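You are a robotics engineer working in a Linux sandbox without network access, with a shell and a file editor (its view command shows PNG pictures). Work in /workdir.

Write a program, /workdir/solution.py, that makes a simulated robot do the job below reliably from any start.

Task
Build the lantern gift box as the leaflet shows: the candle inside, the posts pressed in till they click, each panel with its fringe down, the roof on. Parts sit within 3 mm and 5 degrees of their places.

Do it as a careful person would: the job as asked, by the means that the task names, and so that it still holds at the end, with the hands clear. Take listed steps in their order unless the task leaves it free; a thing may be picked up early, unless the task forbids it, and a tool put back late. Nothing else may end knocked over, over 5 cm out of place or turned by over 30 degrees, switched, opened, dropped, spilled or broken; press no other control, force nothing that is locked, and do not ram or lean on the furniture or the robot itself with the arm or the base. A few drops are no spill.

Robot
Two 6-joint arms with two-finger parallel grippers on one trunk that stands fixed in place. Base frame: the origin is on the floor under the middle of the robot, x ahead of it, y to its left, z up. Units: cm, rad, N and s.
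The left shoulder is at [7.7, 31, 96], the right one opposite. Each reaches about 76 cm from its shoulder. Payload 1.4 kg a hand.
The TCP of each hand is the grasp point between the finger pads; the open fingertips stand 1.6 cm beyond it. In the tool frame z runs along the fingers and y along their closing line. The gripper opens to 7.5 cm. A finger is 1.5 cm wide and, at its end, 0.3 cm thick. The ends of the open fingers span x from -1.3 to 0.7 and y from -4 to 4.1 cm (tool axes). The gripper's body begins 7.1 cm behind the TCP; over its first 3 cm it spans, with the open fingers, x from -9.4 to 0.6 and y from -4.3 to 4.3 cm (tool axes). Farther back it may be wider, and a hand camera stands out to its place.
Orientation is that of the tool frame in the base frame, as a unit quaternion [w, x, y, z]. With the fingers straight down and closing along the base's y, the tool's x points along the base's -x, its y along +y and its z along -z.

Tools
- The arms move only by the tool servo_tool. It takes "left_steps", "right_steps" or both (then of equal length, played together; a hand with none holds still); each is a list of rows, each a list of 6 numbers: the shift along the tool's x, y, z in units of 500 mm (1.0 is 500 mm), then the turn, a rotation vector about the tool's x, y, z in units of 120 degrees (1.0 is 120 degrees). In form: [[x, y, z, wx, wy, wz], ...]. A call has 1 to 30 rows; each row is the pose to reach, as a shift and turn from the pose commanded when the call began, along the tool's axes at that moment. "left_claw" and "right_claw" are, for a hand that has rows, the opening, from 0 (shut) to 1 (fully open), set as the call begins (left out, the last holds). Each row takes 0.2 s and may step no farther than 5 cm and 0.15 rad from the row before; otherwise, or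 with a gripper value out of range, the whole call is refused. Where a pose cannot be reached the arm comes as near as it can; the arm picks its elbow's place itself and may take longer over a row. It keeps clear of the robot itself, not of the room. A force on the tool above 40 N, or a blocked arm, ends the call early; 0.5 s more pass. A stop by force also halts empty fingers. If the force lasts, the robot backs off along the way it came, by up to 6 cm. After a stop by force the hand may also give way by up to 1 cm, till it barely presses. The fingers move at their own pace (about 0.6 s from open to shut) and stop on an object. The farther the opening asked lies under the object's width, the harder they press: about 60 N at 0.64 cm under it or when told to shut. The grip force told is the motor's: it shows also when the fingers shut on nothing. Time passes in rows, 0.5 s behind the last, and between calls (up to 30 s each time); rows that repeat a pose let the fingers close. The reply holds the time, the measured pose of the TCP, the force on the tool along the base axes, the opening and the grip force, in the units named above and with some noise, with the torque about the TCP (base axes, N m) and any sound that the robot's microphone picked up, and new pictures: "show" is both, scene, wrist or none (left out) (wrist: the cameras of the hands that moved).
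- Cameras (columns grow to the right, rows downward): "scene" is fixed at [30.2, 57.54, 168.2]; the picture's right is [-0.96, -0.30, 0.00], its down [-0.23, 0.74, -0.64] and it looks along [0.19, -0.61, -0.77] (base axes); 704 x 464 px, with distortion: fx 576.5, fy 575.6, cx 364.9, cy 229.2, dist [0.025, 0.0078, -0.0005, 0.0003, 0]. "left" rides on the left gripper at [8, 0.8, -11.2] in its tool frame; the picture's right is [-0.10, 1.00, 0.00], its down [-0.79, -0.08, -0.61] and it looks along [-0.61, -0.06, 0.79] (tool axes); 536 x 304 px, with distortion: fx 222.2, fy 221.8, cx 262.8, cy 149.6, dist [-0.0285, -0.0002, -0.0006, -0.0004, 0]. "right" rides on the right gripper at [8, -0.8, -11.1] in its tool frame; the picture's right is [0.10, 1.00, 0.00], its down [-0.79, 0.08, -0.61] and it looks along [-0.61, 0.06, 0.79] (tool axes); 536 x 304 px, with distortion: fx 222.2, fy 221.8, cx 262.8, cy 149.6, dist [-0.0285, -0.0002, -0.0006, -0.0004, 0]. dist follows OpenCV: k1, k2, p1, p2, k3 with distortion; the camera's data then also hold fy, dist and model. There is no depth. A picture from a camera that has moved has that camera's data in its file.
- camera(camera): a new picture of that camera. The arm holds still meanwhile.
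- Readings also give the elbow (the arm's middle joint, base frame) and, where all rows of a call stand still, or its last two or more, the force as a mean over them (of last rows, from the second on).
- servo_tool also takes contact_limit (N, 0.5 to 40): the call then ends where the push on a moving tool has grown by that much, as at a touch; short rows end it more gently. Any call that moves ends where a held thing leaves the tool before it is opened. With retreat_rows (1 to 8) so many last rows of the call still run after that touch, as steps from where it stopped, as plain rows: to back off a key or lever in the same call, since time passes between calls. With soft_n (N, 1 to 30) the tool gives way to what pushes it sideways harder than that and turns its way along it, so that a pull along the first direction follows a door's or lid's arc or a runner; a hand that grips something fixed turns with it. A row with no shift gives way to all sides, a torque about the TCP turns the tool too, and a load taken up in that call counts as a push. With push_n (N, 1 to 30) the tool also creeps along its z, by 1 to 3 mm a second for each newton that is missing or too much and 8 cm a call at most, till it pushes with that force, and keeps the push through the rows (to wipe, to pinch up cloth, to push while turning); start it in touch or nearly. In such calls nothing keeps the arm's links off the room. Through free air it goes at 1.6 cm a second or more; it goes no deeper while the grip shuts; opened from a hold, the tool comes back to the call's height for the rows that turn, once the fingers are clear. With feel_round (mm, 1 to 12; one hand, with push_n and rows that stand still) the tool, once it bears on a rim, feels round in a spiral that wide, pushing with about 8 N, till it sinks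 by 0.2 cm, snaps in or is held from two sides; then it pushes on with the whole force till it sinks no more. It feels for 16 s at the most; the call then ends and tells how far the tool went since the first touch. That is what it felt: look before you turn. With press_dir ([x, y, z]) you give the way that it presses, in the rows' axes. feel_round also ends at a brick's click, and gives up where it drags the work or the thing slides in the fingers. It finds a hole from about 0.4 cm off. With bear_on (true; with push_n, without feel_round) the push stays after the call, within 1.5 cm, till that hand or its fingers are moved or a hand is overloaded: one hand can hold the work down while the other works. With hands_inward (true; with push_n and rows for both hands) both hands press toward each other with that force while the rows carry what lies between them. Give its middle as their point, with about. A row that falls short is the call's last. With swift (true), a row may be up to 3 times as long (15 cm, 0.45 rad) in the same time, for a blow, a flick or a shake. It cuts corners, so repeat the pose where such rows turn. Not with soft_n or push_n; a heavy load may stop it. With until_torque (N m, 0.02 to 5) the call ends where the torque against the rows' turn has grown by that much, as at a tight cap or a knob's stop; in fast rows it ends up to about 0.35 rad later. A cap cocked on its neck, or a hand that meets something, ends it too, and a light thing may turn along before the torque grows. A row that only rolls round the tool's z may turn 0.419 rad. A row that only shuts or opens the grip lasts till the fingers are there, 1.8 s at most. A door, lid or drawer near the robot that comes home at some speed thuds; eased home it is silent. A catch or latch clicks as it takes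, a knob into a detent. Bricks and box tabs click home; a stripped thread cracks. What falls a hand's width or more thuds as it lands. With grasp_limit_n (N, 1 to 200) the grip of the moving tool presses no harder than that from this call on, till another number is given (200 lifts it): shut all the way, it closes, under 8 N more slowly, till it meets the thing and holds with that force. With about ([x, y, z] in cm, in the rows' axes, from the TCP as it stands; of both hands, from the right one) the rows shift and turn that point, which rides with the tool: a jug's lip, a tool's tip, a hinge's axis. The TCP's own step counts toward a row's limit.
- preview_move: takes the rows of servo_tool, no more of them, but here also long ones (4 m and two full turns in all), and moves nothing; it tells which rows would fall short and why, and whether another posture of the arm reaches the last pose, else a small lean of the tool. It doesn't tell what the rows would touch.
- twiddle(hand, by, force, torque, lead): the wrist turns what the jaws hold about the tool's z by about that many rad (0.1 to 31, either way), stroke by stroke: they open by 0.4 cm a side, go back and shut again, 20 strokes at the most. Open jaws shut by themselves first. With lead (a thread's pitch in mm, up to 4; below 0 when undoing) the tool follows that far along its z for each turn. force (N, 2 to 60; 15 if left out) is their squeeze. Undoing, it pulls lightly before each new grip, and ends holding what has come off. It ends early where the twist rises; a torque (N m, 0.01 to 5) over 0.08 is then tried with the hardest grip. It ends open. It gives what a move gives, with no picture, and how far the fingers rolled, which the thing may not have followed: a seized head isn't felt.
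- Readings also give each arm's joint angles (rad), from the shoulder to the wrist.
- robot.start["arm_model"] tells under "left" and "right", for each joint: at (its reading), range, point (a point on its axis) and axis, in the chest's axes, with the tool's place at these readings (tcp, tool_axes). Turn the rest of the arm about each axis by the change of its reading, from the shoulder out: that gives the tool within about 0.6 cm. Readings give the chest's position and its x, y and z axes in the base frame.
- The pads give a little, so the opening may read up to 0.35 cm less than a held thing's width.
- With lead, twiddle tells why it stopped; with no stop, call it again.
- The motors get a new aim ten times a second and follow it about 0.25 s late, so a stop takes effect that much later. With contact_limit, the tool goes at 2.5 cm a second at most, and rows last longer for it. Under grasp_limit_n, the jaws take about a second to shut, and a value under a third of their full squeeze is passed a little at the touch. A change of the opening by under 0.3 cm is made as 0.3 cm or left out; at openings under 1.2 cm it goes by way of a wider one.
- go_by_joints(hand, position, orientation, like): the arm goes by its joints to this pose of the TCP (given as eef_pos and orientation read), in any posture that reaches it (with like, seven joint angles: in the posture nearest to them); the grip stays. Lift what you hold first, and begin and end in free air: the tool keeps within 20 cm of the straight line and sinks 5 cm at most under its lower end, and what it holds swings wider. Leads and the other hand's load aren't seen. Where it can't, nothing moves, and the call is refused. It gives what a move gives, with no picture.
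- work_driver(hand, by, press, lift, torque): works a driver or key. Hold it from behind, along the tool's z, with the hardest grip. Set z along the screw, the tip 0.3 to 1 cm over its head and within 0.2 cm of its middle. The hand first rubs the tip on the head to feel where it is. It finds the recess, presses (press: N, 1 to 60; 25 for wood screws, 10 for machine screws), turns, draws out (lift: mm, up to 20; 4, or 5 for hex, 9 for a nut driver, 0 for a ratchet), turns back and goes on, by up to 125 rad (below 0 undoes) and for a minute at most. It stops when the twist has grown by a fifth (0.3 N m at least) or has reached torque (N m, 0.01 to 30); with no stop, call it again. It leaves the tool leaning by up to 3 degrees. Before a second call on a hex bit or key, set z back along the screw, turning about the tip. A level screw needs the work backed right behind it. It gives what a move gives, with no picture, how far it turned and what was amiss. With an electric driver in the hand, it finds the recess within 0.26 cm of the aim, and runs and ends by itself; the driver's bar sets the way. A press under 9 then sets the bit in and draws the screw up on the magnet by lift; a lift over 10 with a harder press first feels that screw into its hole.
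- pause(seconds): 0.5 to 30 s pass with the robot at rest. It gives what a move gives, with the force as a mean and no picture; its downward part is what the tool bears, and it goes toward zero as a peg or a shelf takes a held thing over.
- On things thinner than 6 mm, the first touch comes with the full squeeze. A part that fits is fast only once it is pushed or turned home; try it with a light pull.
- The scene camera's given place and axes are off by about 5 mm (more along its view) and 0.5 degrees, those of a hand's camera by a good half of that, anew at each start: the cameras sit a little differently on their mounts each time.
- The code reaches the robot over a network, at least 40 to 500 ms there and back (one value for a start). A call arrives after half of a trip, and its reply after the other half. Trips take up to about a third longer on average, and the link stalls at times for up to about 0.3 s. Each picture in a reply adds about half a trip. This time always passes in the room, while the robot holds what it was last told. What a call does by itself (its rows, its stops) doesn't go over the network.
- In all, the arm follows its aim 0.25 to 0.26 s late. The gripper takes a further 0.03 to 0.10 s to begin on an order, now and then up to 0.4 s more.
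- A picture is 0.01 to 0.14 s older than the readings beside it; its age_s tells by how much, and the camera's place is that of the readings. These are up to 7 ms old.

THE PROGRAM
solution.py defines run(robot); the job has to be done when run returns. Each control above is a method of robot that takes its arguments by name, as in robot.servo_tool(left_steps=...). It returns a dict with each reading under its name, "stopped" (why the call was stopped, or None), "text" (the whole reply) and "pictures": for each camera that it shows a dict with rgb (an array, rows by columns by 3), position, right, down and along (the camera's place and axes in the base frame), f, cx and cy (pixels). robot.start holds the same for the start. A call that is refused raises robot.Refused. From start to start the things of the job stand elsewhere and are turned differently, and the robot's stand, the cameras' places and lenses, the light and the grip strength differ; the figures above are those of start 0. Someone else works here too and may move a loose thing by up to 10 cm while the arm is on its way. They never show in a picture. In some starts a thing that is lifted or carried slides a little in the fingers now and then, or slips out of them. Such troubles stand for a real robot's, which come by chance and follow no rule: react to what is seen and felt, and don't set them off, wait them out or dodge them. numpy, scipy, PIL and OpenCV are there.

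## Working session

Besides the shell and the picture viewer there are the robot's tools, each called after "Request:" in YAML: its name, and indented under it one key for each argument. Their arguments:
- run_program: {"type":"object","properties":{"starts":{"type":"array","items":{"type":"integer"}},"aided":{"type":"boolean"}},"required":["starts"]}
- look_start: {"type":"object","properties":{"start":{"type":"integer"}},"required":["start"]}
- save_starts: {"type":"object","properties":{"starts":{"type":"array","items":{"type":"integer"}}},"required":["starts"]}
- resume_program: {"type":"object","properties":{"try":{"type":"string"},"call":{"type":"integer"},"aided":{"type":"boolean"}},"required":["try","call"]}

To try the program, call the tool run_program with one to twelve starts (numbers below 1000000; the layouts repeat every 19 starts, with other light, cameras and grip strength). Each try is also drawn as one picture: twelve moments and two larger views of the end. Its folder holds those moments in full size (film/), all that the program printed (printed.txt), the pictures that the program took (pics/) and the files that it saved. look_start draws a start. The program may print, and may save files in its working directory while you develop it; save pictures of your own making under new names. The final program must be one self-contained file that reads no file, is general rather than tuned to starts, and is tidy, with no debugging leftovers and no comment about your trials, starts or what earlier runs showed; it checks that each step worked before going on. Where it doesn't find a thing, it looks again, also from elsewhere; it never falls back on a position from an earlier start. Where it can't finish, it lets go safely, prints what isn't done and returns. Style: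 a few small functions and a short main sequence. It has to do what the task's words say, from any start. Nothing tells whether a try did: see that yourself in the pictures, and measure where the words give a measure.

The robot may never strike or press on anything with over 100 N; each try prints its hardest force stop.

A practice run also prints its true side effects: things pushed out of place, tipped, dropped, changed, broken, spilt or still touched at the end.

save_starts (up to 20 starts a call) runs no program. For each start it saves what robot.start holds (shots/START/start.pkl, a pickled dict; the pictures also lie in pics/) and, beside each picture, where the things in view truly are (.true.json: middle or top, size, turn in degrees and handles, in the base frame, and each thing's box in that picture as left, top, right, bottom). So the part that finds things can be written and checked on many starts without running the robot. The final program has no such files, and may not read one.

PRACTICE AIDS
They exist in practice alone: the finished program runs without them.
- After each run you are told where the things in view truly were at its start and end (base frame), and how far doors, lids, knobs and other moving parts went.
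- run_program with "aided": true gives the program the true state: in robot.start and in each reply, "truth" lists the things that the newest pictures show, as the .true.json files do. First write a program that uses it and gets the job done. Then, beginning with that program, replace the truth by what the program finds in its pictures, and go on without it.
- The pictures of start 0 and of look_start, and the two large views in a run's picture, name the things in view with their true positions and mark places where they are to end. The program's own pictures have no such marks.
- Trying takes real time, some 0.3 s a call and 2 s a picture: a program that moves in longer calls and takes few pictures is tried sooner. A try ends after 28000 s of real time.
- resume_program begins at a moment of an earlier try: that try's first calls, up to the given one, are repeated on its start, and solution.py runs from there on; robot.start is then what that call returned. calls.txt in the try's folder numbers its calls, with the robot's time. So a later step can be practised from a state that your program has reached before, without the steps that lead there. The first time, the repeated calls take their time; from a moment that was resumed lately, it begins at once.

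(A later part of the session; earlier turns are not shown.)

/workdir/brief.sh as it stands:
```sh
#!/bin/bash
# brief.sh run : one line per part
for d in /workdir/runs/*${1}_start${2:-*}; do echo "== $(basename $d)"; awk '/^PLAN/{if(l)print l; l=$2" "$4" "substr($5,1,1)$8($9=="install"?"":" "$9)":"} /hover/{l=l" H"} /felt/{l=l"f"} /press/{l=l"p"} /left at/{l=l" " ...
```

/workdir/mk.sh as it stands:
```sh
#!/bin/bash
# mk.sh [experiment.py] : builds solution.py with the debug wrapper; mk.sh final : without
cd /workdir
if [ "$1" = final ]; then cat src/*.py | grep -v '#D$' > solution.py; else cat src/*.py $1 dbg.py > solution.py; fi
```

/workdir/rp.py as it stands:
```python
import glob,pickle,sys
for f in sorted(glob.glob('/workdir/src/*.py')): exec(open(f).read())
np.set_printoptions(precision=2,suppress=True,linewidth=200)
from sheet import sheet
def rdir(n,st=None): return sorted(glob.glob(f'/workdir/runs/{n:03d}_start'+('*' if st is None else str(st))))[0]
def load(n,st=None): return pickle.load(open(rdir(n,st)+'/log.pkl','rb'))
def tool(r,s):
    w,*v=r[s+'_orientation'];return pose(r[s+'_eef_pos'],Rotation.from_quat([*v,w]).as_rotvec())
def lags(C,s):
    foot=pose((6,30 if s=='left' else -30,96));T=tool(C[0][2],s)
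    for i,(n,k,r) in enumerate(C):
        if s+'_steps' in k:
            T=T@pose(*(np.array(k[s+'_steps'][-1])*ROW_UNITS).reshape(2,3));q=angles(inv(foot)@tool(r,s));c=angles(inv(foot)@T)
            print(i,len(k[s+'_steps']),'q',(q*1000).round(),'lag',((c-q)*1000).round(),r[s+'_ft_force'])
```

```bash
cd /workdir && cat src/6_plan.py src/7_job.py
```

```text
# ---------------------------------------------------------------- choosing how to take and where to put

ORDER = ('candle', 'stand', 'rack', 'roof')
SEATS = {'candle': [pose(FLOOR * Z)], 'roof': [pose((DECK + POST - RIM) * Z)],
         'stand': [pose((x, y, DECK)) for x, y in CORNERS * SOCKET], 'rack': [turn @ pose((0, SOCKET, DECK)) for turn in turns(4)]}
EASY = .5
Plan = namedtuple('Plan', 'cost arm part grasp seat action', defaults=[None] * 5)


def grasps(kind):
    """Tool poses in the part's frame, with their lean."""
    way = WAYS[kind]
    for turn, lean in product(turns(way.headings), np.radians(range(5, 62, 5))):
        if kind == 'base':
            for side in (4.25, -4.25):
                yield lean, turn @ pose((0, side, way.grip)) @ pointing(0, lean) @ pose((-.5 * np.sin(lean), 0, -1.6))
        else:
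            yield lean, turn @ pose(way.grip * Z) @ pointing(0, lean)


def strain(arm, T, rise):
    """How awkward it is to work between this pose and so much above it."""
    postures = [arm.solve(T), arm.solve(raised(T, rise))]
    spare = min(map(leeway, postures))
    if spare < .03:
        return np.inf
    return 2 * max(0, .15 - spare) + max(0, .95 - min(q[2] for q in postures)) + .05 * abs(postures[0][5])


def plan(bench, parts, seats, rise, force=0):
    """The easiest way to take one of the parts to one of the seats, which are poses in the room."""
    way, options, best = WAYS[parts[0].kind], [], Plan(np.inf)
    for arm, (lean, grasp) in product(bench.arms, grasps(parts[0].kind)):
        takes = [strain(arm, part.pose() @ grasp, way.approach) + .15 * sum(norm(grasp - bad) < .3 for bad in part.bad_grasps)
                 for part in parts]
        for seat in seats if min(takes) < np.inf else ():
            cost = abs(lean - way.lean) + strain(arm, seat @ grasp, rise)
            options += [Plan(cost + extra, arm, part, grasp, seat) for part, extra in zip(parts, takes)]
    for option in sorted(options, key=lambda option: option.cost):
        if option.cost >= best.cost:
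            break
        if leeway(pressing(option.arm.solve(option.seat @ option.grasp), inv(option.grasp)[:3, 3], force)) < .03:
            continue
        gap = min(bench.hand_room(T @ option.grasp, way.opening, [option.part]) for T in (option.part.pose(), option.seat))
        cost = option.cost + .3 * max(0, 1.2 - gap)
        if gap > .1 and cost < best.cost:
            best = option._replace(cost=cost)
    if not best.arm:
        raise Trouble(f'the {parts[0].kind} is out of reach')
    return best


def next_seat(bench, source):
    """The next free seat for a source's parts, in the base's frame. Posts go into the far sockets first."""
    taken = [part.local[:3, 3] for part in bench.contents(bench.base)]
    seats = [seat for seat in SEATS[source.kind] if all(norm(seat[:3, 3] - at) > 1 for at in taken)]
    far = max(seats, key=lambda seat: norm((bench.base.pose() @ seat - bench.nearest(source).foot)[:2, 3]))
    return far if source is bench.stand else seats[0]


def next_move(bench, source, place=None):
    """The move that takes a source to a place, or else the next one that its parts need.

    A holder is dragged by its front part, which then stays in it till last, to push it back by.
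    """
    stored, way = bench.contents(source), WAYS[source.parts[0].kind]
    strays = [part for part in source.parts if not part.parent]
    if len(stored) == 1 and not strays and norm(source.drawn) > 3.5:
        place = pose(source.drawn * (2 / norm(source.drawn) - 1)) @ source.pose()
    if place is not None and stored:
        move = plan(bench, stored[:1], [place @ stored[0].local], way.approach)
        return move._replace(cost=move.cost - .25, action=drag)
    if place is not None:
        move = plan(bench, [source], [place @ turn for turn in turns(way.symmetry)], 2.5)
        return move._replace(cost=move.cost - .6, action=carry)
    seats = [bench.base.pose() @ next_seat(bench, source) @ turn for turn in turns(way.symmetry)]
    parts = strays or stored[int(source.drawn.any()):] or stored
    move = plan(bench, parts, seats, way.sinks + 1.5, max(way.presses, default=0))
    return move._replace(seat=inv(bench.base.pose()) @ move.seat, action=install)


def vacant_places(bench, thing, near):
    """Places on the table with room around them, the nearest first."""
    group, places = bench.group(thing), []
    spots = grid(np.arange(33, 43, 1.5), np.arange(-39, 40, 1.5)) + TABLE * Z
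    rooms = np.array([bench.room(thing.outline[::3, :3] + spot, group) for spot in spots])
    for i in np.argsort(norm(spots[:, :2] - near, axis=1) + 6 * np.maximum(0, 3.5 - rooms)):
        if rooms[i] > 1 and all(norm(spots[i] - place[:3, 3]) > 5 for place in places):
            places.append(pose(spots[i]))
    return places


def detours(bench, source):
    """Where a source may be put to make the work easier, with what that counts. A panel only pulls across its slot."""
    T = source.pose()
    if source is bench.base:
        yield from ((0, place) for place in vacant_places(bench, source, (36, 0))[:7])
        return
    yield 0, None
    if source in source.parts:
        yield from ((.1, place) for place in vacant_places(bench, source, (36, bench.nearest(source).foot[1, 3] * .8))[:5])
    elif len(bench.contents(source)) > 1 and all(part.parent for part in source.parts):
        directions = ([-T[:3, 1] * np.sign(T[0, 1])] if source is bench.rack
                      else [pose(turn=angle * Z)[:3, 0] for angle in np.radians([215, 145, 180, 260, 100])])
        for length, direction in product((4, 7, 10, 14), directions):
            sweep = np.vstack([moved(pose(share * length * direction) @ T, source.outline[::3, :3]) for share in (.5, 1.1)])
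            if sweep[:, 0].min() > TABLE_EDGE and bench.room(sweep, bench.group(source)) > 1.5:
                yield .03 + .008 * length, pose(length * direction) @ T


def model_of(bench):
    return deepcopy(bench, {id(bench.robot): None})


def pretend(model, kind, place):
    """Makes a source's next move on a model. Returns its cost."""
    source = getattr(model, kind)
    move = next_move(model, source, place)
    change = move.seat @ inv(move.part.pose())
    if move.action is install:
        move.part.parent, move.part.local = model.base, move.seat
    else:
        source.local, source.drawn = change @ source.local, source.drawn + change[:3, 3]
    return move.cost


def rehearse(model, kind, place, limit):
    """Plays a source's moves through on a model. Returns the cost of the hardest one, and the model."""
    worst = 0
    while worst < limit and (place is not None or model.left(getattr(model, kind))):
        worst, place = max(worst, pretend(model, kind, place)), None
    for later in ORDER if kind == 'base' else ():
        if worst < limit:
            cost, _, model = easiest(model, later, limit)
            worst = max(worst, cost)
    return worst, model


def easiest(bench, kind, limit=np.inf):
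    """The first detour that makes the work easy, or else the best one: its cost, its place and the model after it."""
    best = None
    for extra, place in detours(bench, getattr(bench, kind)):
        with suppress(Trouble):
            cost, model = rehearse(model_of(bench), kind, place, limit - extra)
            if cost + extra < limit:
                best, limit = (cost + extra, place, model), cost + extra - .04
        if limit < EASY:
            break
    if not best:
        raise Trouble(f'the {kind} is out of reach')
    return best


def choose(bench, source):
    """The next move with a source, or else one that takes another thing out of its way."""
    with suppress(Trouble):
        return next_move(bench, source, easiest(bench, source.kind)[1])
    others = [thing for thing in bench.loose if thing is not source and bench.left(thing)]
    for other in sorted(others, key=lambda thing: norm((thing.pose() - source.pose())[:3, 3])):
        for _, place in list(detours(bench, other))[1:]:
            with suppress(Trouble):
                model = model_of(bench)
                pretend(model, other.kind, place)
                easiest(model, source.kind)
                return next_move(bench, other, place)
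    raise Trouble(f'the {source.kind} is out of reach')


# ---------------------------------------------------------------- taking and putting

GRIPPED = np.array([.07, .015, .07, .004, .015, .01])
AIMS = np.c_[[0, 0, .15, -.15, 0, 0, .28, -.28], [0, 0, 0, 0, .12, -.12, .05, -.05], [0] * 8]


def take(bench, move):
    """Closes the fingers on a part. Returns how far the part was off the planned grasp."""
    arm, part, grasp = move.arm, move.part, move.grasp
    way, root, planned = WAYS[part.kind], part.root(), part.pose()
    arm.move = move

    def above():
        if root.lost or norm(part.pose()[:3, 3] - planned[:3, 3]) > 4:
            raise Trouble(f'the {root.kind} has moved')
        return raised(part.pose() @ grasp, way.approach)

    arm.grip(way.opening)
    bench.travel(arm, above())
    bench.look(arm)
    bench.align(arm, above, way.tolerance)
    if not root.seen:
        root.lost = True
    arm.line(raised(above(), -way.approach - (part is bench.base)))
    bench.look(arm)
    if part is bench.base:
        arm.line(arm.pose())
    if root.lost or norm((inv(arm.pose()) @ part.pose() @ grasp)[:2, 3]) > 3 * way.tolerance:
        part.bad_grasps.append(grasp)
        raise Trouble(f'the {part.kind} is not between the fingers')
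    arm.grip(0, way.squeeze)
    off = twist(inv(arm.pose()) @ part.pose() @ grasp)
    say('  took', part.kind, arm.opening, off * [1, 1, 1, 57, 57, 57])  #D
    if abs(arm.opening - way.width) > min(.35, .6 * way.width):
        part.bad_grasps.append(grasp)
        raise Trouble(f'the fingers missed the {part.kind}')
    return pose(off[:3] * (1, 0, 1), off[3:] * Y)


def lift(bench, move):
    """Takes a part up, and looks how it hangs in the fingers."""
    arm, part, off = move.arm, move.part, take(bench, move)
    part.put(arm, off @ inv(move.grasp), free(0, 0))
    part.loosen(WAYS[part.kind].give * GRIPPED, arm.plumb())
    arm.load = part
    arm.line(raised(part.pose() @ move.grasp, 2.5), step=1)
    bench.look(arm)


def withdraw(arm):
    """Opens the fingers and rises clear of the part."""
    way, arm.load = WAYS[arm.move.part.kind], None
    arm.grip(way.opening)
    arm.line(raised(arm.pose(), way.approach + 1))


def put_down(bench, arm, place):
    """Stands the load on the table."""
    part, tool = arm.load, place @ inv(arm.held())
    bench.travel(arm, raised(tool, 2.5))
    arm.settle(raised(tool, 1.2), .4)
    arm.line(raised(tool, -.8), contact_limit=12)
    T = part.pose()
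    part.put(None, pose((*T[:2, 3], TABLE), yaw(T) * Z), flat(.4, .04))
    withdraw(arm)
    bench.look(arm)


def carry(bench, move):
    if not move.arm.load:
        lift(bench, move)
    put_down(bench, move.arm, move.seat)


def drag(bench, move):
    """Slides a holder over the table by one of the parts that stand in it."""
    arm, handle, holder = move.arm, move.part, move.part.parent
    shift = (move.seat - handle.pose())[:3, 3]
    take(bench, move)
    start, home = arm.pose(), holder.pose()
    arm.line(pose(shift * (1 + 1.2 / norm(shift))) @ arm.aim(), step=1)
    arm.line(arm.pose())
    T = arm.pose() @ inv(start) @ home
    holder.put(None, pose((*T[:2, 3], TABLE), yaw(T) * Z), flat(.7, .07))
    handle.loosen((.2 * (holder is bench.rack), 0, 0, 0, 0, 0))
    withdraw(arm)
    bench.look(arm)
    holder.drawn = holder.drawn + (holder.pose() - home)[:3, 3]


def set_in(bench, arm, holder, seat):
    """Sets the load into a seat in a holder's frame, and tells if it went in. Each miss corrects the next aim."""
    part, way, start = arm.load, WAYS[arm.load.kind], holder.pose()
    if holder is not bench.base:
        way = way._replace(sinks=1.5, entered=.4, presses=())

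    def tool(height):
        if holder.lost or norm((holder.pose() - start)[:3, 3]) > 2.5:
            raise Trouble(f'the {holder.kind} has moved')
        return holder.pose() @ seat @ pose(aim - drift + height * Z) @ inv(arm.held())

    def offset():
        return (moved(inv(holder.pose() @ seat) @ part.pose(), part.foot) - part.foot).mean(0)

    def entered():
        return offset()[2] < way.sinks - way.entered

    rel = lambda: twist(inv(holder.pose() @ seat) @ part.pose()) * [1, 1, 1, 57, 57, 57]  #D
    aim = drift = 0 * Z
    if leeway(arm.solve(tool(way.sinks + .6))) < 0:
        return False
    part.holes.append((holder, seat))
    bench.travel(arm, tool(way.sinks + 2.5))
    bench.look(arm)
    if holder is bench.base and (part.seen or 0) < .75:
        bench.witness(arm)
    arm.snapped = False
    for aim in moved(pose(turn=yaw(arm.move.grasp) * Z), AIMS):
        bench.align(arm, lambda: tool(way.sinks + .6), .12)
        say('  hover', rel(), 'aim', aim[:2], 'drift', drift[:2])  #D
        arm.line(tool(way.sinks - 2 * way.entered), step=.4)
        say('  down', rel())  #D
        miss = (offset() - aim).clip(-.25, .25) * (1, 1, 0)
        if way.presses and not entered() and abs(miss).max() < .25:
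            arm.feel()
            say('  felt', rel(), arm.snapped)  #D
        elif entered():
            arm.line(tool(0 if way.presses else -.6), contact_limit=10)
        for force in way.presses:
            if entered() and not arm.snapped:
                arm.press(force)
                say('  press', force, rel(), arm.snapped)  #D
        if arm.snapped:
            holder.local = pose((part.pose() - holder.pose() @ seat)[:3, 3] * (1, 1, 0)) @ holder.local
        holder.loosen(flat(.15, .01))
        part.loosen(way.give * GRIPPED, arm.plumb())
        bench.look(arm)
        say('  end', rel())  #D
        if arm.snapped if way.presses else abs(offset()).max() < .45:
            leave(bench, arm, holder, seat)
            return True
        print(f'The {part.kind} missed its seat.')
        arm.line(raised(arm.pose(), max(0, way.sinks + 1.2 - offset()[2])))
        if holder is bench.base:
            bench.witness(arm)
            if norm((arm.held() @ arm.move.grasp)[:3, 3] * (2, 1, 1)) > 2:
                break
        drift = drift + .6 * miss
    return False


def leave(bench, arm, holder, seat):
    """Lets go of a seated part and checks that it stays."""
    part = arm.load
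    part.put(holder, seat, free(.08, .01))
    withdraw(arm)
    bench.look(arm)
    say('  left at', bench.state.x[part.slot] * [1, 1, 1, 57, 57, 57], part.match)  #D
    if part.match is not None and part.match < .4:
        part.lose()
        raise Trouble(f'the {part.kind} did not stay in its place')


def put_aside(bench, arm):
    place = vacant_places(bench, arm.load, (36, .8 * arm.foot[1, 3]))[0]
    put_down(bench, arm, place @ pose(turn=yaw(arm.load.pose()) * Z))


def put_back(bench, arm):
    """A post or panel goes back into its holder, or else stays in the hand. All else goes onto the table."""
    if arm.load in bench.loose:
        put_aside(bench, arm)
    else:
        set_in(bench, arm, *arm.load.holes[0])


def install(bench, move):
    if not move.arm.load:
        lift(bench, move)
    if not set_in(bench, move.arm, bench.base, move.seat):
        put_back(bench, move.arm)
        raise Trouble(f'the {move.part.kind} does not go in')


def back_off(bench):
    """Takes the hands up and out of the way."""
    for arm in bench.arms:
        if arm in bench.busy:
            if not arm.load:
                arm.grip(min(arm.opening + 1.5, 7.5))
            arm.follow(climb(arm, arm.pose(), min(arm.pose()[2, 3] + 9, 100)))
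            bench.look(arm)


def persist(bench, step):
    """Does a step, and after a trouble looks again and tries anew."""
    for attempts_left in reversed(range(6)):
        try:
            return step()
        except Trouble as trouble:
            say('TROUBLE', trouble)  #D
            print(f'Trouble: {trouble}.')
            with suppress(Trouble):
                back_off(bench)
            if not attempts_left:
                raise


# ---------------------------------------------------------------- the job

def advance(bench, source):
    """Makes the next move for a source, or carries on with the one that is begun. Returns the part that it took."""
    for thing in [bench.base, source] + source.parts:
        bench.locate(thing.root())
    begun = [arm.move for arm in bench.arms if arm.load]
    move = begun[0] if begun else choose(bench, source)
    tell_plan(move)  #D
    move.action(bench, move)
    return move.part


def finish(bench, source):
    """Brings the base to its work place, or installs the parts of another source."""
    for _ in range(len(source.parts) + 5):
        if persist(bench, lambda: advance(bench, source)) in source.parts and not bench.left(source):
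            return
    raise Trouble(f'the {source.kind} does not get within reach')


def build(bench):
    bench.rest()
    bench.look()
    for arm in bench.arms:
        bench.survey(arm, LOOKOUTS[:3])
    for thing in bench.loose:
        bench.locate(thing)
    for kind in ('base', *ORDER):
        finish(bench, getattr(bench, kind))


def run(robot):
    bench = Bench(robot)
    try:
        build(bench)
        print('The lantern is built.')
    except (Trouble, robot.Refused) as trouble:
        missing = [part.kind for kind in ORDER for part in bench.left(getattr(bench, kind))]
        print(f'Stopped: {trouble}. Not done: {", ".join(missing)}.')
    for arm, let_go in product(bench.arms, (put_back, put_aside)):
        with suppress(Trouble, robot.Refused):
            persist(bench, lambda: arm.load and let_go(bench, arm))
    with suppress(Trouble, robot.Refused):
        bench.rest()
    bench.look()  #D
```

```bash
cd /workdir && ./mk.sh && cp -r src src_039 && ls runs | tail -3 && grep -c . solution.py
```

```text
039_start259
039_start260
039_start261
1138
```

Request:
run_program:
  starts: [279,262,263,264,265,266,267,268,269,270]
  aided: true

```text
start 279: the program ran to its end; ended at 762 s after 314 calls; force stops 0; side effects: none; picture: runs/040_start279/film.png
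truly, at the start (base frame, cm): lantern base middle [41.6, 4.3, 75.2], turned 178.0 degrees; battery candle middle [58.7, 30.3, 76.8], turned 28.0 degrees; lantern panel middle [40.5, 27.2, 79.6], turned -118.0 degrees; lantern panel middle [43.7, 25.5, 79.6], turned -118.0 degrees; lantern panel middle [47.0, 23.8, 79.6], turned -118.0 degrees; lantern panel middle [50.3, 22.0, 79.6], turned -118.0 degrees; lantern roof middle [41.9, -30.4, 77.5], turned 146.0 degrees; lantern post middle [63.5, 0.3, 80.5], turned -94.0 degrees; lantern post middle [69.1, -0.1, 80.5], turned -94.0 degrees; lantern post middle [63.1, -5.3, 80.5], turned -94.0 degrees; lantern post middle [68.7, -5.7, 80.5], turned -94.0 degrees; panel rack middle [45.4, 24.6, 75.2], turned -118.0 degrees; yellow gift soap middle [44.0, 76.5, 75.6], turned 0.0 degrees; post stand middle [66.1, -2.7, 75.1], turned -94.0 degrees
truly, at the end (base frame, cm): lantern base middle [37.6, 7.6, 75.2], turned -179.0 degrees; battery candle middle [37.7, 7.6, 78.5], turned 37.0 degrees; lantern panel middle [37.6, 12.2, 81.2], turned -179.0 degrees; lantern panel middle [33.0, 7.5, 81.2], turned 91.0 degrees; lantern panel middle [37.8, 3.0, 81.2], turned -179.0 degrees; lantern panel middle [42.3, 7.7, 81.2], turned 91.0 degrees; lantern roof middle [37.6, 7.6, 89.1], turned -179.0 degrees; lantern post middle [42.1, 12.3, 80.7], turned 1.0 degrees; lantern post middle [42.3, 3.1, 80.7], turned -89.0 degrees; lantern post middle [33.1, 2.9, 80.7], turned 2.0 degrees; lantern post middle [32.9, 12.1, 80.7], turned 1.0 degrees; yellow gift soap middle [44.0, 76.5, 75.6], turned 0.0 degrees; panel rack middle [45.2, 24.7, 75.2], turned -118.0 degrees
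The lantern is built.

start 262: the program ran to its end; ended at 727 s after 303 calls; force stops 0; side effects: none; picture: runs/040_start262/film.png
truly, at the start (base frame, cm): lantern base middle [51.7, 7.8, 75.2], turned 112.0 degrees; battery candle middle [54.2, 41.5, 76.8], turned -39.0 degrees; lantern panel middle [39.7, 24.6, 79.6], turned -75.0 degrees; lantern panel middle [43.3, 25.5, 79.6], turned -75.0 degrees; lantern panel middle [46.9, 26.5, 79.6], turned -75.0 degrees; lantern panel middle [50.5, 27.5, 79.6], turned -75.0 degrees; lantern roof middle [34.4, -23.1, 77.5], turned -25.0 degrees; lantern post middle [52.7, -8.1, 80.5], turned -63.0 degrees; lantern post middle [57.7, -5.5, 80.5], turned -63.0 degrees; lantern post middle [55.3, -13.1, 80.5], turned -63.0 degrees; lantern post middle [60.3, -10.5, 80.5], turned -63.0 degrees; panel rack middle [45.1, 26.0, 75.2], turned -75.0 degrees; yellow gift soap middle [44.0, 76.5, 75.6], turned 0.0 degrees
truly, at the end (base frame, cm): lantern base middle [35.8, 0.0, 75.2], turned 90.0 degrees; battery candle middle [35.9, 0.0, 78.5], turned -60.0 degrees; lantern panel middle [35.9, 4.6, 81.2], turned 0.0 degrees; lantern panel middle [31.3, 0.0, 81.2], turned -90.0 degrees; lantern panel middle [35.8, -4.6, 81.2], turned 0.0 degrees; lantern panel middle [40.5, 0.0, 81.2], turned -90.0 degrees; lantern roof middle [35.9, 0.0, 89.1], turned 0.0 degrees; lantern post middle [40.4, 4.6, 80.7], turned 0.0 degrees; lantern post middle [31.2, 4.6, 80.7], turned -1.0 degrees; lantern post middle [40.4, -4.6, 80.7], turned -90.0 degrees; lantern post middle [31.2, -4.6, 80.7], turned 0.0 degrees; panel rack middle [44.8, 25.9, 75.2], turned -75.0 degrees
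The lantern is built.

start 263: the program ran to its end; ended at 973 s after 406 calls; force stops 0; side effects: none; picture: runs/040_start263/film.png
truly, at the start (base frame, cm): lantern base middle [48.8, -3.4, 75.2], turned -25.0 degrees; battery candle middle [50.1, 33.9, 76.8], turned -12.0 degrees; lantern panel middle [51.6, 18.1, 79.6], turned -104.0 degrees; lantern panel middle [55.2, 17.2, 79.6], turned -104.0 degrees; lantern panel middle [58.8, 16.3, 79.6], turned -104.0 degrees; lantern panel middle [62.4, 15.3, 79.6], turned -104.0 degrees; lantern roof middle [50.6, -39.0, 77.5], turned -29.0 degrees; lantern post middle [48.4, -16.6, 80.5], turned -92.0 degrees; lantern post middle [54.0, -16.7, 80.5], turned -92.0 degrees; lantern post middle [48.3, -22.2, 80.5], turned -92.0 degrees; lantern post middle [53.8, -22.3, 80.5], turned -92.0 degrees; yellow gift soap middle [39.0, 66.5, 75.6], turned 0.0 degrees; post stand middle [51.1, -19.5, 75.1], turned -92.0 degrees; red gift tray right inner wall middle [37.0, 76.7, 74.1], turned to 0.0 degrees (shut 90.0, open 0.0); red gift tray right wall top middle [37.0, 79.5, 74.1], turned to 0.0 degrees (shut 90.0, open 0.0); panel rack middle [57.0, 16.7, 75.2], turned -104.0 degrees
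truly, at the end (base frame, cm): lantern base middle [36.9, 0.0, 75.2], turned -1.0 degrees; battery candle middle [36.9, 0.0, 78.5], turned -4.0 degrees; lantern panel middle [41.6, 0.0, 81.2], turned -91.0 degrees; lantern panel middle [37.0, 4.6, 81.2], turned -1.0 degrees; lantern panel middle [32.3, 0.1, 81.2], turned -90.0 degrees; lantern panel middle [36.9, -4.7, 81.2], turned -1.0 degrees; lantern roof middle [37.0, -0.1, 89.1], turned -1.0 degrees; lantern post middle [32.3, -4.5, 80.7], turned -3.0 degrees; lantern post middle [32.4, 4.7, 80.7], turned -2.0 degrees; lantern post middle [41.5, -4.7, 80.7], turned 0.0 degrees; lantern post middle [41.6, 4.5, 80.7], turned 0.0 degrees; yellow gift soap middle [39.0, 66.5, 75.6], turned 0.0 degrees; red gift tray right inner wall middle [37.0, 76.7, 74.1], turned to 0.0 degrees (shut 90.0, open 0.0); red gift tray right front ear middle [27.4, 82.0, 74.1], turned to 0.0 degrees (shut 90.0, open 0.0); red gift tray right wall top middle [37.0, 79.5, 74.1], turned to 0.0 degrees (shut 90.0, open 0.0); red gift tray right outer wall middle [37.0, 82.3, 74.1], turned to 0.0 degrees (shut 90.0, open 0.0)
truly, parts that move: red gift tray right inner wall turns from 90 (shut) to 0 (open) degrees: 0 at the start, 0 to 0 on the way, 0 at the end; red gift tray right wall top turns from 90 (shut) to 0 (open) degrees: 0 at the start, 0 to 0 on the way, 0 at the end; red gift tray right front ear turns from 90 (shut) to 0 (open) degrees: 0 at the start, 0 to 0 on the way, 0 at the end; red gift tray right outer wall turns from 90 (shut) to 0 (open) degrees: 0 at the start, 0 to 0 on the way, 0 at the end
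The post missed its seat.
The panel missed its seat.
The panel missed its seat.
The panel missed its seat.
The panel missed its seat.
The lantern is built.

start 264: the program ran to its end; ended at 810 s after 334 calls; force stops 0; side effects: none; picture: runs/040_start264/film.png
truly, at the start (base frame, cm): lantern base middle [52.6, 0.9, 75.2], turned 176.0 degrees; battery candle middle [37.4, 26.8, 76.8], turned -2.0 degrees; lantern panel middle [52.0, 16.0, 79.6], turned -69.0 degrees; lantern panel middle [55.5, 17.3, 79.6], turned -69.0 degrees; lantern panel middle [58.9, 18.6, 79.6], turned -69.0 degrees; lantern panel middle [62.4, 20.0, 79.6], turned -69.0 degrees; lantern roof middle [41.0, -38.8, 77.5], turned -151.0 degrees; lantern post middle [45.7, -14.4, 80.5], turned -103.0 degrees; lantern post middle [51.2, -15.7, 80.5], turned -103.0 degrees; lantern post middle [44.4, -19.8, 80.5], turned -103.0 degrees; lantern post middle [49.9, -21.1, 80.5], turned -103.0 degrees; yellow gift soap middle [39.0, 66.5, 75.6], turned 0.0 degrees; red gift tray right inner wall middle [37.0, 76.7, 74.1], turned to 0.0 degrees (shut 90.0, open 0.0); red gift tray right wall top middle [37.0, 79.5, 74.1], turned to 0.0 degrees (shut 90.0, open 0.0); panel rack middle [57.2, 18.0, 75.2], turned -69.0 degrees; red gift tray right front ear middle [27.4, 82.0, 74.1], turned to 0.0 degrees (shut 90.0, open 0.0)
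truly, at the end (base frame, cm): lantern base middle [34.4, 5.2, 75.2], turned 91.0 degrees; battery candle middle [34.5, 5.2, 78.5], turned -85.0 degrees; lantern panel middle [34.5, 0.6, 81.2], turned 1.0 degrees; lantern panel middle [39.0, 5.3, 81.2], turned -89.0 degrees; lantern panel middle [34.3, 9.8, 81.2], turned 1.0 degrees; lantern panel middle [29.8, 5.1, 81.2], turned -89.0 degrees; lantern roof middle [34.5, 5.3, 89.1], turned -89.0 degrees; lantern post middle [39.1, 0.7, 80.7], turned -179.0 degrees; lantern post middle [29.7, 9.7, 80.7], turned 1.0 degrees; lantern post middle [29.9, 0.6, 80.7], turned 1.0 degrees; lantern post middle [38.9, 9.9, 80.7], turned 0.0 degrees; yellow gift soap middle [39.0, 66.5, 75.6], turned 0.0 degrees; red gift tray right inner wall middle [37.0, 76.7, 74.1], turned to 0.0 degrees (shut 90.0, open 0.0)
truly, parts that move: red gift tray right inner wall turns from 90 (shut) to 0 (open) degrees: 0 at the start, 0 to 0 on the way, 0 at the end; red gift tray right wall top turns from 90 (shut) to 0 (open) degrees: 0 at the start, 0 to 0 on the way, 0 at the end; red gift tray right front ear turns from 90 (shut) to 0 (open) degrees: 0 at the start, 0 to 0 on the way, 0 at the end; red gift tray right outer wall turns from 90 (shut) to 0 (open) degrees: 0 at the start, 0 to 0 on the way, 0 at the end
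The post missed its seat.
The lantern is built.

start 265: the program ran to its end; ended at 708 s after 285 calls; force stops 0; side effects: none; picture: runs/040_start265/film.png
truly, at the start (base frame, cm): lantern base middle [68.0, -7.3, 75.2], turned -85.0 degrees; battery candle middle [51.5, -11.9, 76.8], turned 79.0 degrees; lantern panel middle [45.8, 10.9, 79.6], turned -74.0 degrees; lantern panel middle [49.4, 11.9, 79.6], turned -74.0 degrees; lantern panel middle [52.9, 12.9, 79.6], turned -74.0 degrees; lantern panel middle [56.5, 13.8, 79.6], turned -74.0 degrees; lantern roof middle [60.1, -44.7, 77.5], turned -171.0 degrees; lantern post middle [45.5, -23.4, 80.5], turned -59.0 degrees; lantern post middle [50.3, -20.5, 80.5], turned -59.0 degrees; lantern post middle [48.3, -28.2, 80.5], turned -59.0 degrees; lantern post middle [53.2, -25.4, 80.5], turned -59.0 degrees; post stand middle [49.3, -24.4, 75.1], turned -59.0 degrees; yellow gift soap middle [49.0, 61.5, 75.6], turned 0.0 degrees; red gift tray right inner wall middle [47.0, 71.7, 74.1], turned to 0.0 degrees (shut 90.0, open 0.0); red gift tray right front ear middle [37.4, 77.0, 74.1], turned to 0.0 degrees (shut 90.0, open 0.0); panel rack middle [51.1, 12.4, 75.2], turned -74.0 degrees
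truly, at the end (base frame, cm): lantern base middle [35.5, -0.4, 75.2], turned 0.0 degrees; lantern panel middle [31.0, -0.5, 81.2], turned -90.0 degrees; lantern panel middle [35.6, -5.1, 81.2], turned 0.0 degrees; lantern panel middle [40.2, -0.5, 81.2], turned -90.0 degrees; lantern panel middle [35.6, 4.1, 81.2], turned 0.0 degrees; lantern roof middle [35.6, -0.5, 89.1], turned -90.0 degrees; lantern post middle [31.0, -5.1, 80.7], turned 0.0 degrees; lantern post middle [40.1, 4.2, 80.7], turned 1.0 degrees; lantern post middle [40.2, -5.0, 80.7], turned 0.0 degrees; lantern post middle [30.9, 4.1, 80.7], turned 0.0 degrees
truly, parts that move: red gift tray right inner wall turns from 90 (shut) to 0 (open) degrees: 0 at the start, 0 to 0 on the way, 0 at the end; red gift tray right front ear turns from 90 (shut) to 0 (open) degrees: 0 at the start, 0 to 0 on the way, 0 at the end; red gift tray right wall top turns from 90 (shut) to 0 (open) degrees: 0 at the start, 0 to 0 on the way, 0 at the end; red gift tray right outer wall turns from 90 (shut) to 0 (open) degrees: 0 at the start, 0 to 0 on the way, 0 at the end
The lantern is built.

start 266: the program ran to its end; ended at 923 s after 391 calls; force stops 0; side effects: none; picture: runs/040_start266/film.png
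truly, at the start (base frame, cm): lantern base middle [44.3, 1.0, 75.2], turned -176.0 degrees; battery candle middle [67.0, 26.8, 76.8], turned -160.0 degrees; lantern panel middle [46.0, 23.7, 79.6], turned -121.0 degrees; lantern panel middle [49.2, 21.8, 79.6], turned -121.0 degrees; lantern panel middle [52.3, 19.8, 79.6], turned -121.0 degrees; lantern panel middle [55.5, 17.9, 79.6], turned -121.0 degrees; lantern roof middle [55.3, -38.9, 77.5], turned 16.0 degrees; lantern post middle [48.0, -12.9, 80.5], turned -98.0 degrees; lantern post middle [53.5, -13.7, 80.5], turned -98.0 degrees; lantern post middle [47.2, -18.5, 80.5], turned -98.0 degrees; lantern post middle [52.7, -19.3, 80.5], turned -98.0 degrees; post stand middle [50.3, -16.1, 75.1], turned -98.0 degrees; yellow gift soap middle [49.0, 71.5, 75.6], turned 0.0 degrees; panel rack middle [50.8, 20.8, 75.2], turned -121.0 degrees
truly, at the end (base frame, cm): lantern base middle [35.2, 1.2, 75.2], turned -180.0 degrees; battery candle middle [35.2, 1.3, 78.5], turned 146.0 degrees; lantern panel middle [39.8, 1.3, 81.2], turned 91.0 degrees; lantern panel middle [35.1, 5.8, 81.2], turned -180.0 degrees; lantern panel middle [30.6, 1.3, 81.2], turned 90.0 degrees; lantern panel middle [35.2, -3.3, 81.2], turned -180.0 degrees; lantern roof middle [35.3, 1.3, 89.1], turned 90.0 degrees; lantern post middle [30.6, 5.8, 80.7], turned -91.0 degrees; lantern post middle [30.6, -3.4, 80.7], turned 0.0 degrees; lantern post middle [39.8, -3.4, 80.7], turned -90.0 degrees; lantern post middle [39.8, 5.8, 80.7], turned 0.0 degrees; yellow gift soap middle [49.0, 71.5, 75.6], turned 0.0 degrees
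The panel missed its seat.
The panel missed its seat.
The panel missed its seat.
The panel missed its seat.
The lantern is built.

start 267: the program ran to its end; ended at 706 s after 323 calls; force stops 0; side effects: none; picture: runs/040_start267/film.png
truly, at the start (base frame, cm): lantern base middle [47.3, 4.0, 75.2], turned -139.0 degrees; battery candle middle [33.2, 13.7, 76.8], turned 5.0 degrees; lantern panel middle [49.0, 25.6, 79.6], turned -111.0 degrees; lantern panel middle [52.4, 24.3, 79.6], turned -111.0 degrees; lantern panel middle [55.9, 22.9, 79.6], turned -111.0 degrees; lantern panel middle [59.3, 21.6, 79.6], turned -111.0 degrees; lantern roof middle [48.3, -41.7, 77.5], turned -37.0 degrees; lantern post middle [48.2, -15.8, 80.5], turned -113.0 degrees; lantern post middle [53.4, -18.0, 80.5], turned -113.0 degrees; lantern post middle [46.1, -21.0, 80.5], turned -113.0 degrees; lantern post middle [51.2, -23.2, 80.5], turned -113.0 degrees; yellow gift soap middle [39.0, 71.5, 75.6], turned 0.0 degrees; post stand middle [49.7, -19.5, 75.1], turned -113.0 degrees; panel rack middle [54.2, 23.6, 75.2], turned -111.0 degrees
truly, at the end (base frame, cm): lantern base middle [36.1, 0.2, 75.2], turned -180.0 degrees; battery candle middle [36.2, 0.1, 78.5], turned 44.0 degrees; lantern panel middle [36.1, -4.4, 81.2], turned -180.0 degrees; lantern panel middle [40.8, 0.2, 81.2], turned 91.0 degrees; lantern panel middle [36.1, 4.8, 81.2], turned -180.0 degrees; lantern panel middle [31.5, 0.1, 81.2], turned 90.0 degrees; lantern roof middle [36.2, 0.1, 89.1], turned 1.0 degrees; lantern post middle [31.5, 4.8, 80.7], turned -90.0 degrees; lantern post middle [40.8, -4.4, 80.7], turned -89.0 degrees; lantern post middle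 [31.6, -4.4, 80.7], turned 1.0 degrees; lantern post middle [40.7, 4.8, 80.7], turned -89.0 degrees; yellow gift soap middle [39.0, 71.5, 75.6], turned 0.0 degrees; red gift tray right inner wall middle [37.0, 81.7, 74.1], turned to 0.0 degrees (shut 90.0, open 0.0); red gift tray right wall top middle [37.0, 84.5, 74.1], turned to 0.0 degrees (shut 90.0, open 0.0)
truly, parts that move: red gift tray right inner wall turns from 90 (shut) to 0 (open) degrees: 0 at the start, 0 to 0 on the way, 0 at the end; red gift tray right front ear turns from 90 (shut) to 0 (open) degrees: 0 at the start, 0 to 0 on the way, 0 at the end; red gift tray right wall top turns from 90 (shut) to 0 (open) degrees: 0 at the start, 0 to 0 on the way, 0 at the end
The panel missed its seat.
The lantern is built.

start 268: the program ran to its end; ended at 866 s after 375 calls; force stops 0; side effects: none; picture: runs/040_start268/film.png
truly, at the start (base frame, cm): lantern base middle [52.3, -7.2, 75.2], turned -86.0 degrees; battery candle middle [43.7, 11.1, 76.8], turned -104.0 degrees; lantern panel middle [52.1, 11.5, 79.6], turned -79.0 degrees; lantern panel middle [55.7, 12.2, 79.6], turned -79.0 degrees; lantern panel middle [59.3, 12.9, 79.6], turned -79.0 degrees; lantern panel middle [63.0, 13.6, 79.6], turned -79.0 degrees; lantern roof middle [55.7, -43.5, 77.5], turned -15.0 degrees; lantern post middle [38.8, -23.8, 80.5], turned -73.0 degrees; lantern post middle [44.1, -22.2, 80.5], turned -73.0 degrees; lantern post middle [40.4, -29.2, 80.5], turned -73.0 degrees; lantern post middle [45.7, -27.6, 80.5], turned -73.0 degrees; yellow gift soap middle [39.0, 61.5, 75.6], turned 0.0 degrees; red gift tray right inner wall middle [37.0, 71.7, 74.1],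 turned to 0.0 degrees (shut 90.0, open 0.0); post stand middle [42.2, -25.7, 75.1], turned -73.0 degrees; red gift tray right wall top middle [37.0, 74.5, 74.1], turned to 0.0 degrees (shut 90.0, open 0.0); red gift tray right front ear middle [27.4, 77.0, 74.1], turned to 0.0 degrees (shut 90.0, open 0.0)
truly, at the end (base frame, cm): lantern base middle [33.0, -5.8, 75.2], turned -90.0 degrees; battery candle middle [32.9, -5.8, 78.5], turned -127.0 degrees; lantern panel middle [37.6, -5.9, 81.2], turned -90.0 degrees; lantern panel middle [32.9, -1.2, 81.2], turned 0.0 degrees; lantern panel middle [28.4, -5.9, 81.2], turned -89.0 degrees; lantern panel middle [33.0, -10.5, 81.2], turned 0.0 degrees; lantern roof middle [33.1, -5.9, 89.1], turned 0.0 degrees; lantern post middle [28.3, -1.3, 80.7], turned 0.0 degrees; lantern post middle [37.5, -1.2, 80.7], turned 1.0 degrees; lantern post middle [28.4, -10.5, 80.7], turned 0.0 degrees; lantern post middle [37.6, -10.4, 80.7], turned -90.0 degrees; yellow gift soap middle [39.0, 61.5, 75.6], turned 0.0 degrees; red gift tray right inner wall middle [37.0, 71.7, 74.1], turned to 0.0 degrees (shut 90.0, open 0.0); red gift tray right front ear middle [27.4, 77.0, 74.1], turned to 0.0 degrees (shut 90.0, open 0.0); red gift tray right wall top middle [37.0, 74.5, 74.1], turned to 0.0 degrees (shut 90.0, open 0.0); red gift tray right outer wall middle [37.0, 77.3, 74.1], turned to 0.0 degrees (shut 90.0, open 0.0)
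truly, parts that move: red gift tray right inner wall turns from 90 (shut) to 0 (open) degrees: 0 at the start, 0 to 0 on the way, 0 at the end; red gift tray right wall top turns from 90 (shut) to 0 (open) degrees: 0 at the start, 0 to 0 on the way, 0 at the end; red gift tray right front ear turns from 90 (shut) to 0 (open) degrees: 0 at the start, 0 to 0 on the way, 0 at the end; red gift tray right outer wall turns from 90 (shut) to 0 (open) degrees: 0 at the start, 0 to 0 on the way, 0 at the end
Trouble: the base slipped out.
The candle missed its seat.
The post missed its seat.
The lantern is built.

start 269: the program ran to its end; ended at 654 s after 324 calls; force stops 0; side effects: none; picture: runs/040_start269/film.png
truly, at the start (base frame, cm): lantern base middle [48.5, 5.6, 75.2], turned -27.0 degrees; battery candle middle [46.8, 43.7, 76.8], turned 23.0 degrees; lantern panel middle [54.4, 26.7, 79.6], turned -109.0 degrees; lantern panel middle [57.9, 25.5, 79.6], turned -109.0 degrees; lantern panel middle [61.4, 24.3, 79.6], turned -109.0 degrees; lantern panel middle [65.0, 23.2, 79.6], turned -109.0 degrees; lantern roof middle [57.0, -40.3, 77.5], turned 70.0 degrees; lantern post middle [48.9, -16.2, 80.5], turned -76.0 degrees; lantern post middle [54.3, -14.8, 80.5], turned -76.0 degrees; lantern post middle [50.2, -21.6, 80.5], turned -76.0 degrees; lantern post middle [55.6, -20.3, 80.5], turned -76.0 degrees; post stand middle [52.2, -18.2, 75.1], turned -76.0 degrees; yellow gift soap middle [49.0, 71.5, 75.6], turned 0.0 degrees
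truly, at the end (base frame, cm): lantern base middle [37.2, 0.0, 75.2], turned 0.0 degrees; battery candle middle [37.3, 0.0, 78.5], turned -89.0 degrees; lantern panel middle [41.8, 0.0, 81.2], turned 90.0 degrees; lantern panel middle [37.2, 4.6, 81.2], turned 179.0 degrees; lantern panel middle [32.6, 0.0, 81.2], turned 90.0 degrees; lantern panel middle [37.2, -4.6, 81.2], turned -180.0 degrees; lantern roof middle [37.3, 0.0, 89.1], turned 90.0 degrees; lantern post middle [32.6, -4.6, 80.7], turned -1.0 degrees; lantern post middle [41.8, -4.6, 80.7], turned -89.0 degrees; lantern post middle [32.6, 4.6, 80.7], turned 0.0 degrees; lantern post middle [41.8, 4.6, 80.7], turned 1.0 degrees
truly, parts that move: red gift tray right inner wall turns from 90 (shut) to 0 (open) degrees: 0 at the start, 0 to 0 on the way, 0 at the end; red gift tray right wall top turns from 90 (shut) to 0 (open) degrees: 0 at the start, 0 to 0 on the way, 0 at the end; red gift tray right outer wall turns from 90 (shut) to 0 (open) degrees: 0 at the start, 0 to 0 on the way, 0 at the end; red gift tray right back ear turns from 90 (shut) to 0 (open) degrees: 0 at the start, 0 to 0 on the way, 0 at the end
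The panel missed its seat.
The lantern is built.

start 270: the program ran to its end; ended at 801 s after 366 calls; force stops 0; side effects: none; picture: runs/040_start270/film.png
truly, at the start (base frame, cm): lantern base middle [53.3, 7.0, 75.2], turned -91.0 degrees; battery candle middle [45.0, 33.2, 76.8], turned -163.0 degrees; lantern panel middle [35.6, 21.9, 79.6], turned -80.0 degrees; lantern panel middle [39.2, 22.6, 79.6], turned -80.0 degrees; lantern panel middle [42.8, 23.2, 79.6], turned -80.0 degrees; lantern panel middle [46.5, 23.9, 79.6], turned -80.0 degrees; lantern roof middle [54.3, -31.2, 77.5], turned -178.0 degrees; lantern post middle [48.8, -5.8, 80.5], turned -115.0 degrees; lantern post middle [53.9, -8.2, 80.5], turned -115.0 degrees; lantern post middle [46.4, -10.9, 80.5], turned -115.0 degrees; lantern post middle [51.5, -13.2, 80.5], turned -115.0 degrees; panel rack middle [41.0, 22.9, 75.2], turned -80.0 degrees; yellow gift soap middle [39.0, 76.5, 75.6], turned 0.0 degrees
truly, at the end (base frame, cm): lantern base middle [34.9, 0.2, 75.2], turned -90.0 degrees; battery candle middle [34.9, 0.1, 78.5], turned 117.0 degrees; lantern panel middle [34.9, 4.7, 81.2], turned 0.0 degrees; lantern panel middle [30.4, 0.2, 81.2], turned -90.0 degrees; lantern panel middle [34.9, -4.5, 81.2], turned 0.0 degrees; lantern panel middle [39.6, 0.1, 81.2], turned -90.0 degrees; lantern roof middle [34.9, 0.2, 89.1], turned -90.0 degrees; lantern post middle [39.5, -4.4, 80.7], turned -90.0 degrees; lantern post middle [30.3, -4.5, 80.7], turned -90.0 degrees; lantern post middle [30.3, 4.7, 80.7], turned -91.0 degrees; lantern post middle [39.5, 4.8, 80.7], turned 0.0 degrees; yellow gift soap middle [39.0, 76.5, 75.6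], turned 0.0 degrees; panel rack middle [40.8, 22.9, 75.2], turned -79.0 degrees
The panel missed its seat.
The panel missed its seat.
The panel missed its seat.
The panel missed its seat.
The lantern is built.
```

```bash
cd /workdir && python3 ok.py 40 && ./brief.sh 040 | cut -c1-900
```

```text
040_start262 10 worst 0.10 cm tilt 0 rack 0.3cm 0° stand 0.7cm 2°
040_start263 10 worst 0.14 cm tilt 0 stand 0.5cm 1° rack 2.3cm 1°
040_start264 10 worst 0.14 cm tilt 0 rack 2.4cm -1° stand 0.4cm 0°
040_start265 10 worst 0.14 cm tilt 0 stand 0.4cm 0° rack 0.3cm -1°
040_start266 10 worst 0.14 cm tilt 0 stand 0.5cm -1° rack 2.2cm 0°
040_start267 10 worst 0.14 cm tilt 0 stand 0.3cm -1° rack 2.4cm 1°
040_start268 10 worst 0.14 cm tilt 0 stand 0.3cm 0° rack 2.4cm 0°
040_start269 10 worst 0.10 cm tilt 0 stand 0.4cm 0° rack 2.3cm 1°
040_start270 10 worst 0.14 cm tilt 0 rack 0.2cm 1° stand 0.4cm 0°
040_start279 10 worst 0.12 cm tilt 0 rack 0.2cm 0° stand 2.3cm 8°
== 040_start262
16 base l10 carry:|36 candle l10: H 0.84|63 post r20: Hp 0.99|89 post r20: Hpp 0.97|111 post r30: Hf 0.99|133 post r35: Hfpp 1.00|164 panel l10: H 0.88|195 panel l10: H 0.82|229 panel l15: H 0.89|250 panel l15: H 0.77|275 roof r10: H 0.87|calls 304 clock None cpu 66.63|
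== 040_start263
16 base r10 carry:|34 candle l10: H 0.79|56 post r15: Hppp 0.96|86 post r15: Hpp 0.98|120 post r20: Hf Hf 0.96|163 post r15: Hfpp 0.98|189 panel l10 drag:|206 panel l10: H H H 1.00|258 panel l10: H H 1.00|299 panel l20: H H 0.86|334 panel l10 drag:|347 panel l20: H 1.00|378 roof r10: H 0.83|calls 407 clock None cpu 87.55|
== 040_start264
16 base l15 carry:|35 candle l10: H 0.87|56 post r20: Hf 0.99|84 post r15: Hf Hf 0.98|130 post r15: Hp 0.96|165 post r15: Hfpp 1.00|190 panel l10 drag:|207 panel l10: H 0.97|227 panel l10: H 0.89|248 panel l20: H 0.94|270 panel l10 drag:|283 panel l10: H 1.00|303 roof r15: H 0.88|calls 335 clock None cpu 87.49|
== 040_start265
16 base r50 carry:|36 candle r10: H 0.92|57 post r15: Hppp 0.94|83 post r15: Hf 0.99|104 post r15: Hf 0.97|125 post r15: Hf 0.97|148 panel l10: H 0.82|182 panel l20: H 0.91|209 panel l20: H 0.96|236 panel l30: H 0.90|256 roof r25: H 0.86|calls 286 clock None cpu 64.19|
== 040_start266
16 base l10 carry:|36 candle l45 carry:|56 candle l10: H 0.81|77 post r15: Hf 0.98|101 post r15: Hf 0.99|123 post r20: Hpp 0.96|149 post r20: Hppp 0.98|174 panel l10 drag:|189 panel l10: H 1.00|210 panel l10: H 0.87|239 panel l15: H H 1.00|277 panel l10 drag:|291 panel l15: H H H H 0.97|358 roof r20: H 0.86|calls 392 clock None cpu 83.74|
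== 040_start267
16 base l10 carry:|36 candle l10: H 0.85|58 post r15: Hf 0.97|88 post r15: Hf 0.99|112 post r15: Hf 0.99|135 post r15: Hp 0.98|158 panel l10 drag:|174 panel l20: H H 0.84|208 panel l10: H 0.97|231 panel l15: H 0.97|261 panel l10 drag:|275 panel l20: H 0.95|297 roof r10: H 0.89|calls 324 clock None cpu 66.81|
== 040_start268
16 base r10 carry:|   ! 28 stopped in row 13 (right hand): the held thing left the tool; the commanded pose is now the measured o|TROUBLE the base slipped out|31 base l10 carry:|50 candle l10: H H 0.92|96 post r15: Hppp 0.98|121 post r15: Hppp 0.90|148 post r15: Hf Hfpp 0.97|196 post r15: Hf 1.00|218 panel l20 drag:|236 panel l10: H 1.00|257 panel l15: H 0.94|282 panel l30: H 0.94|309 panel l10 drag:|324 panel l25: H 1.00|347 roof r15: H 0.89|calls 376 clock None cpu 158.21|
== 040_start269
16 base l10 carry:|36 candle l10: H 1.00|57 post r15: Hpp 0.97|84 post r15: Hf 0.97|108 post r15: Hf 0.99|131 post r15: Hf 0.97|152 panel l10 drag:|168 panel l10: H 0.85|195 panel l10: H 0.97|220 panel l20: H H 0.94|261 panel l10 drag:|274 panel l15: H 0.77|295 roof r15: H 0.91|calls 325 clock None cpu 69.83|
== 040_start270
16 base l15 carry:|36 candle l5: H 0.93|59 post r15: Hfpp 0.87|85 post r20: Hf 0.99|120 post r20: Hpp 0.99|146 post r25: Hfpp 0.99|170 panel l10: H 0.94|195 panel l10: H H H H 1.00|282 panel l15: H 0.97|305 panel l15: H H 0.79|337 roof r10: H 0.91|calls 367 clock None cpu 83.25|
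== 040_start279
16 base l10 carry:|36 candle l20: H 0.83|59 post r50 drag:|76 post r30: Hfp 0.86|107 post r25: Hp 0.97|129 post r30: Hpp 0.99|151 post r45 drag:|164 post r45: Hfpp 1.00|187 panel l10: H 0.97|210 panel l10: H 0.89|243 panel l10: H 0.97|265 panel l15: H 0.78|287 roof r20: H 0.85|calls 315 clock None cpu 167.23|
```

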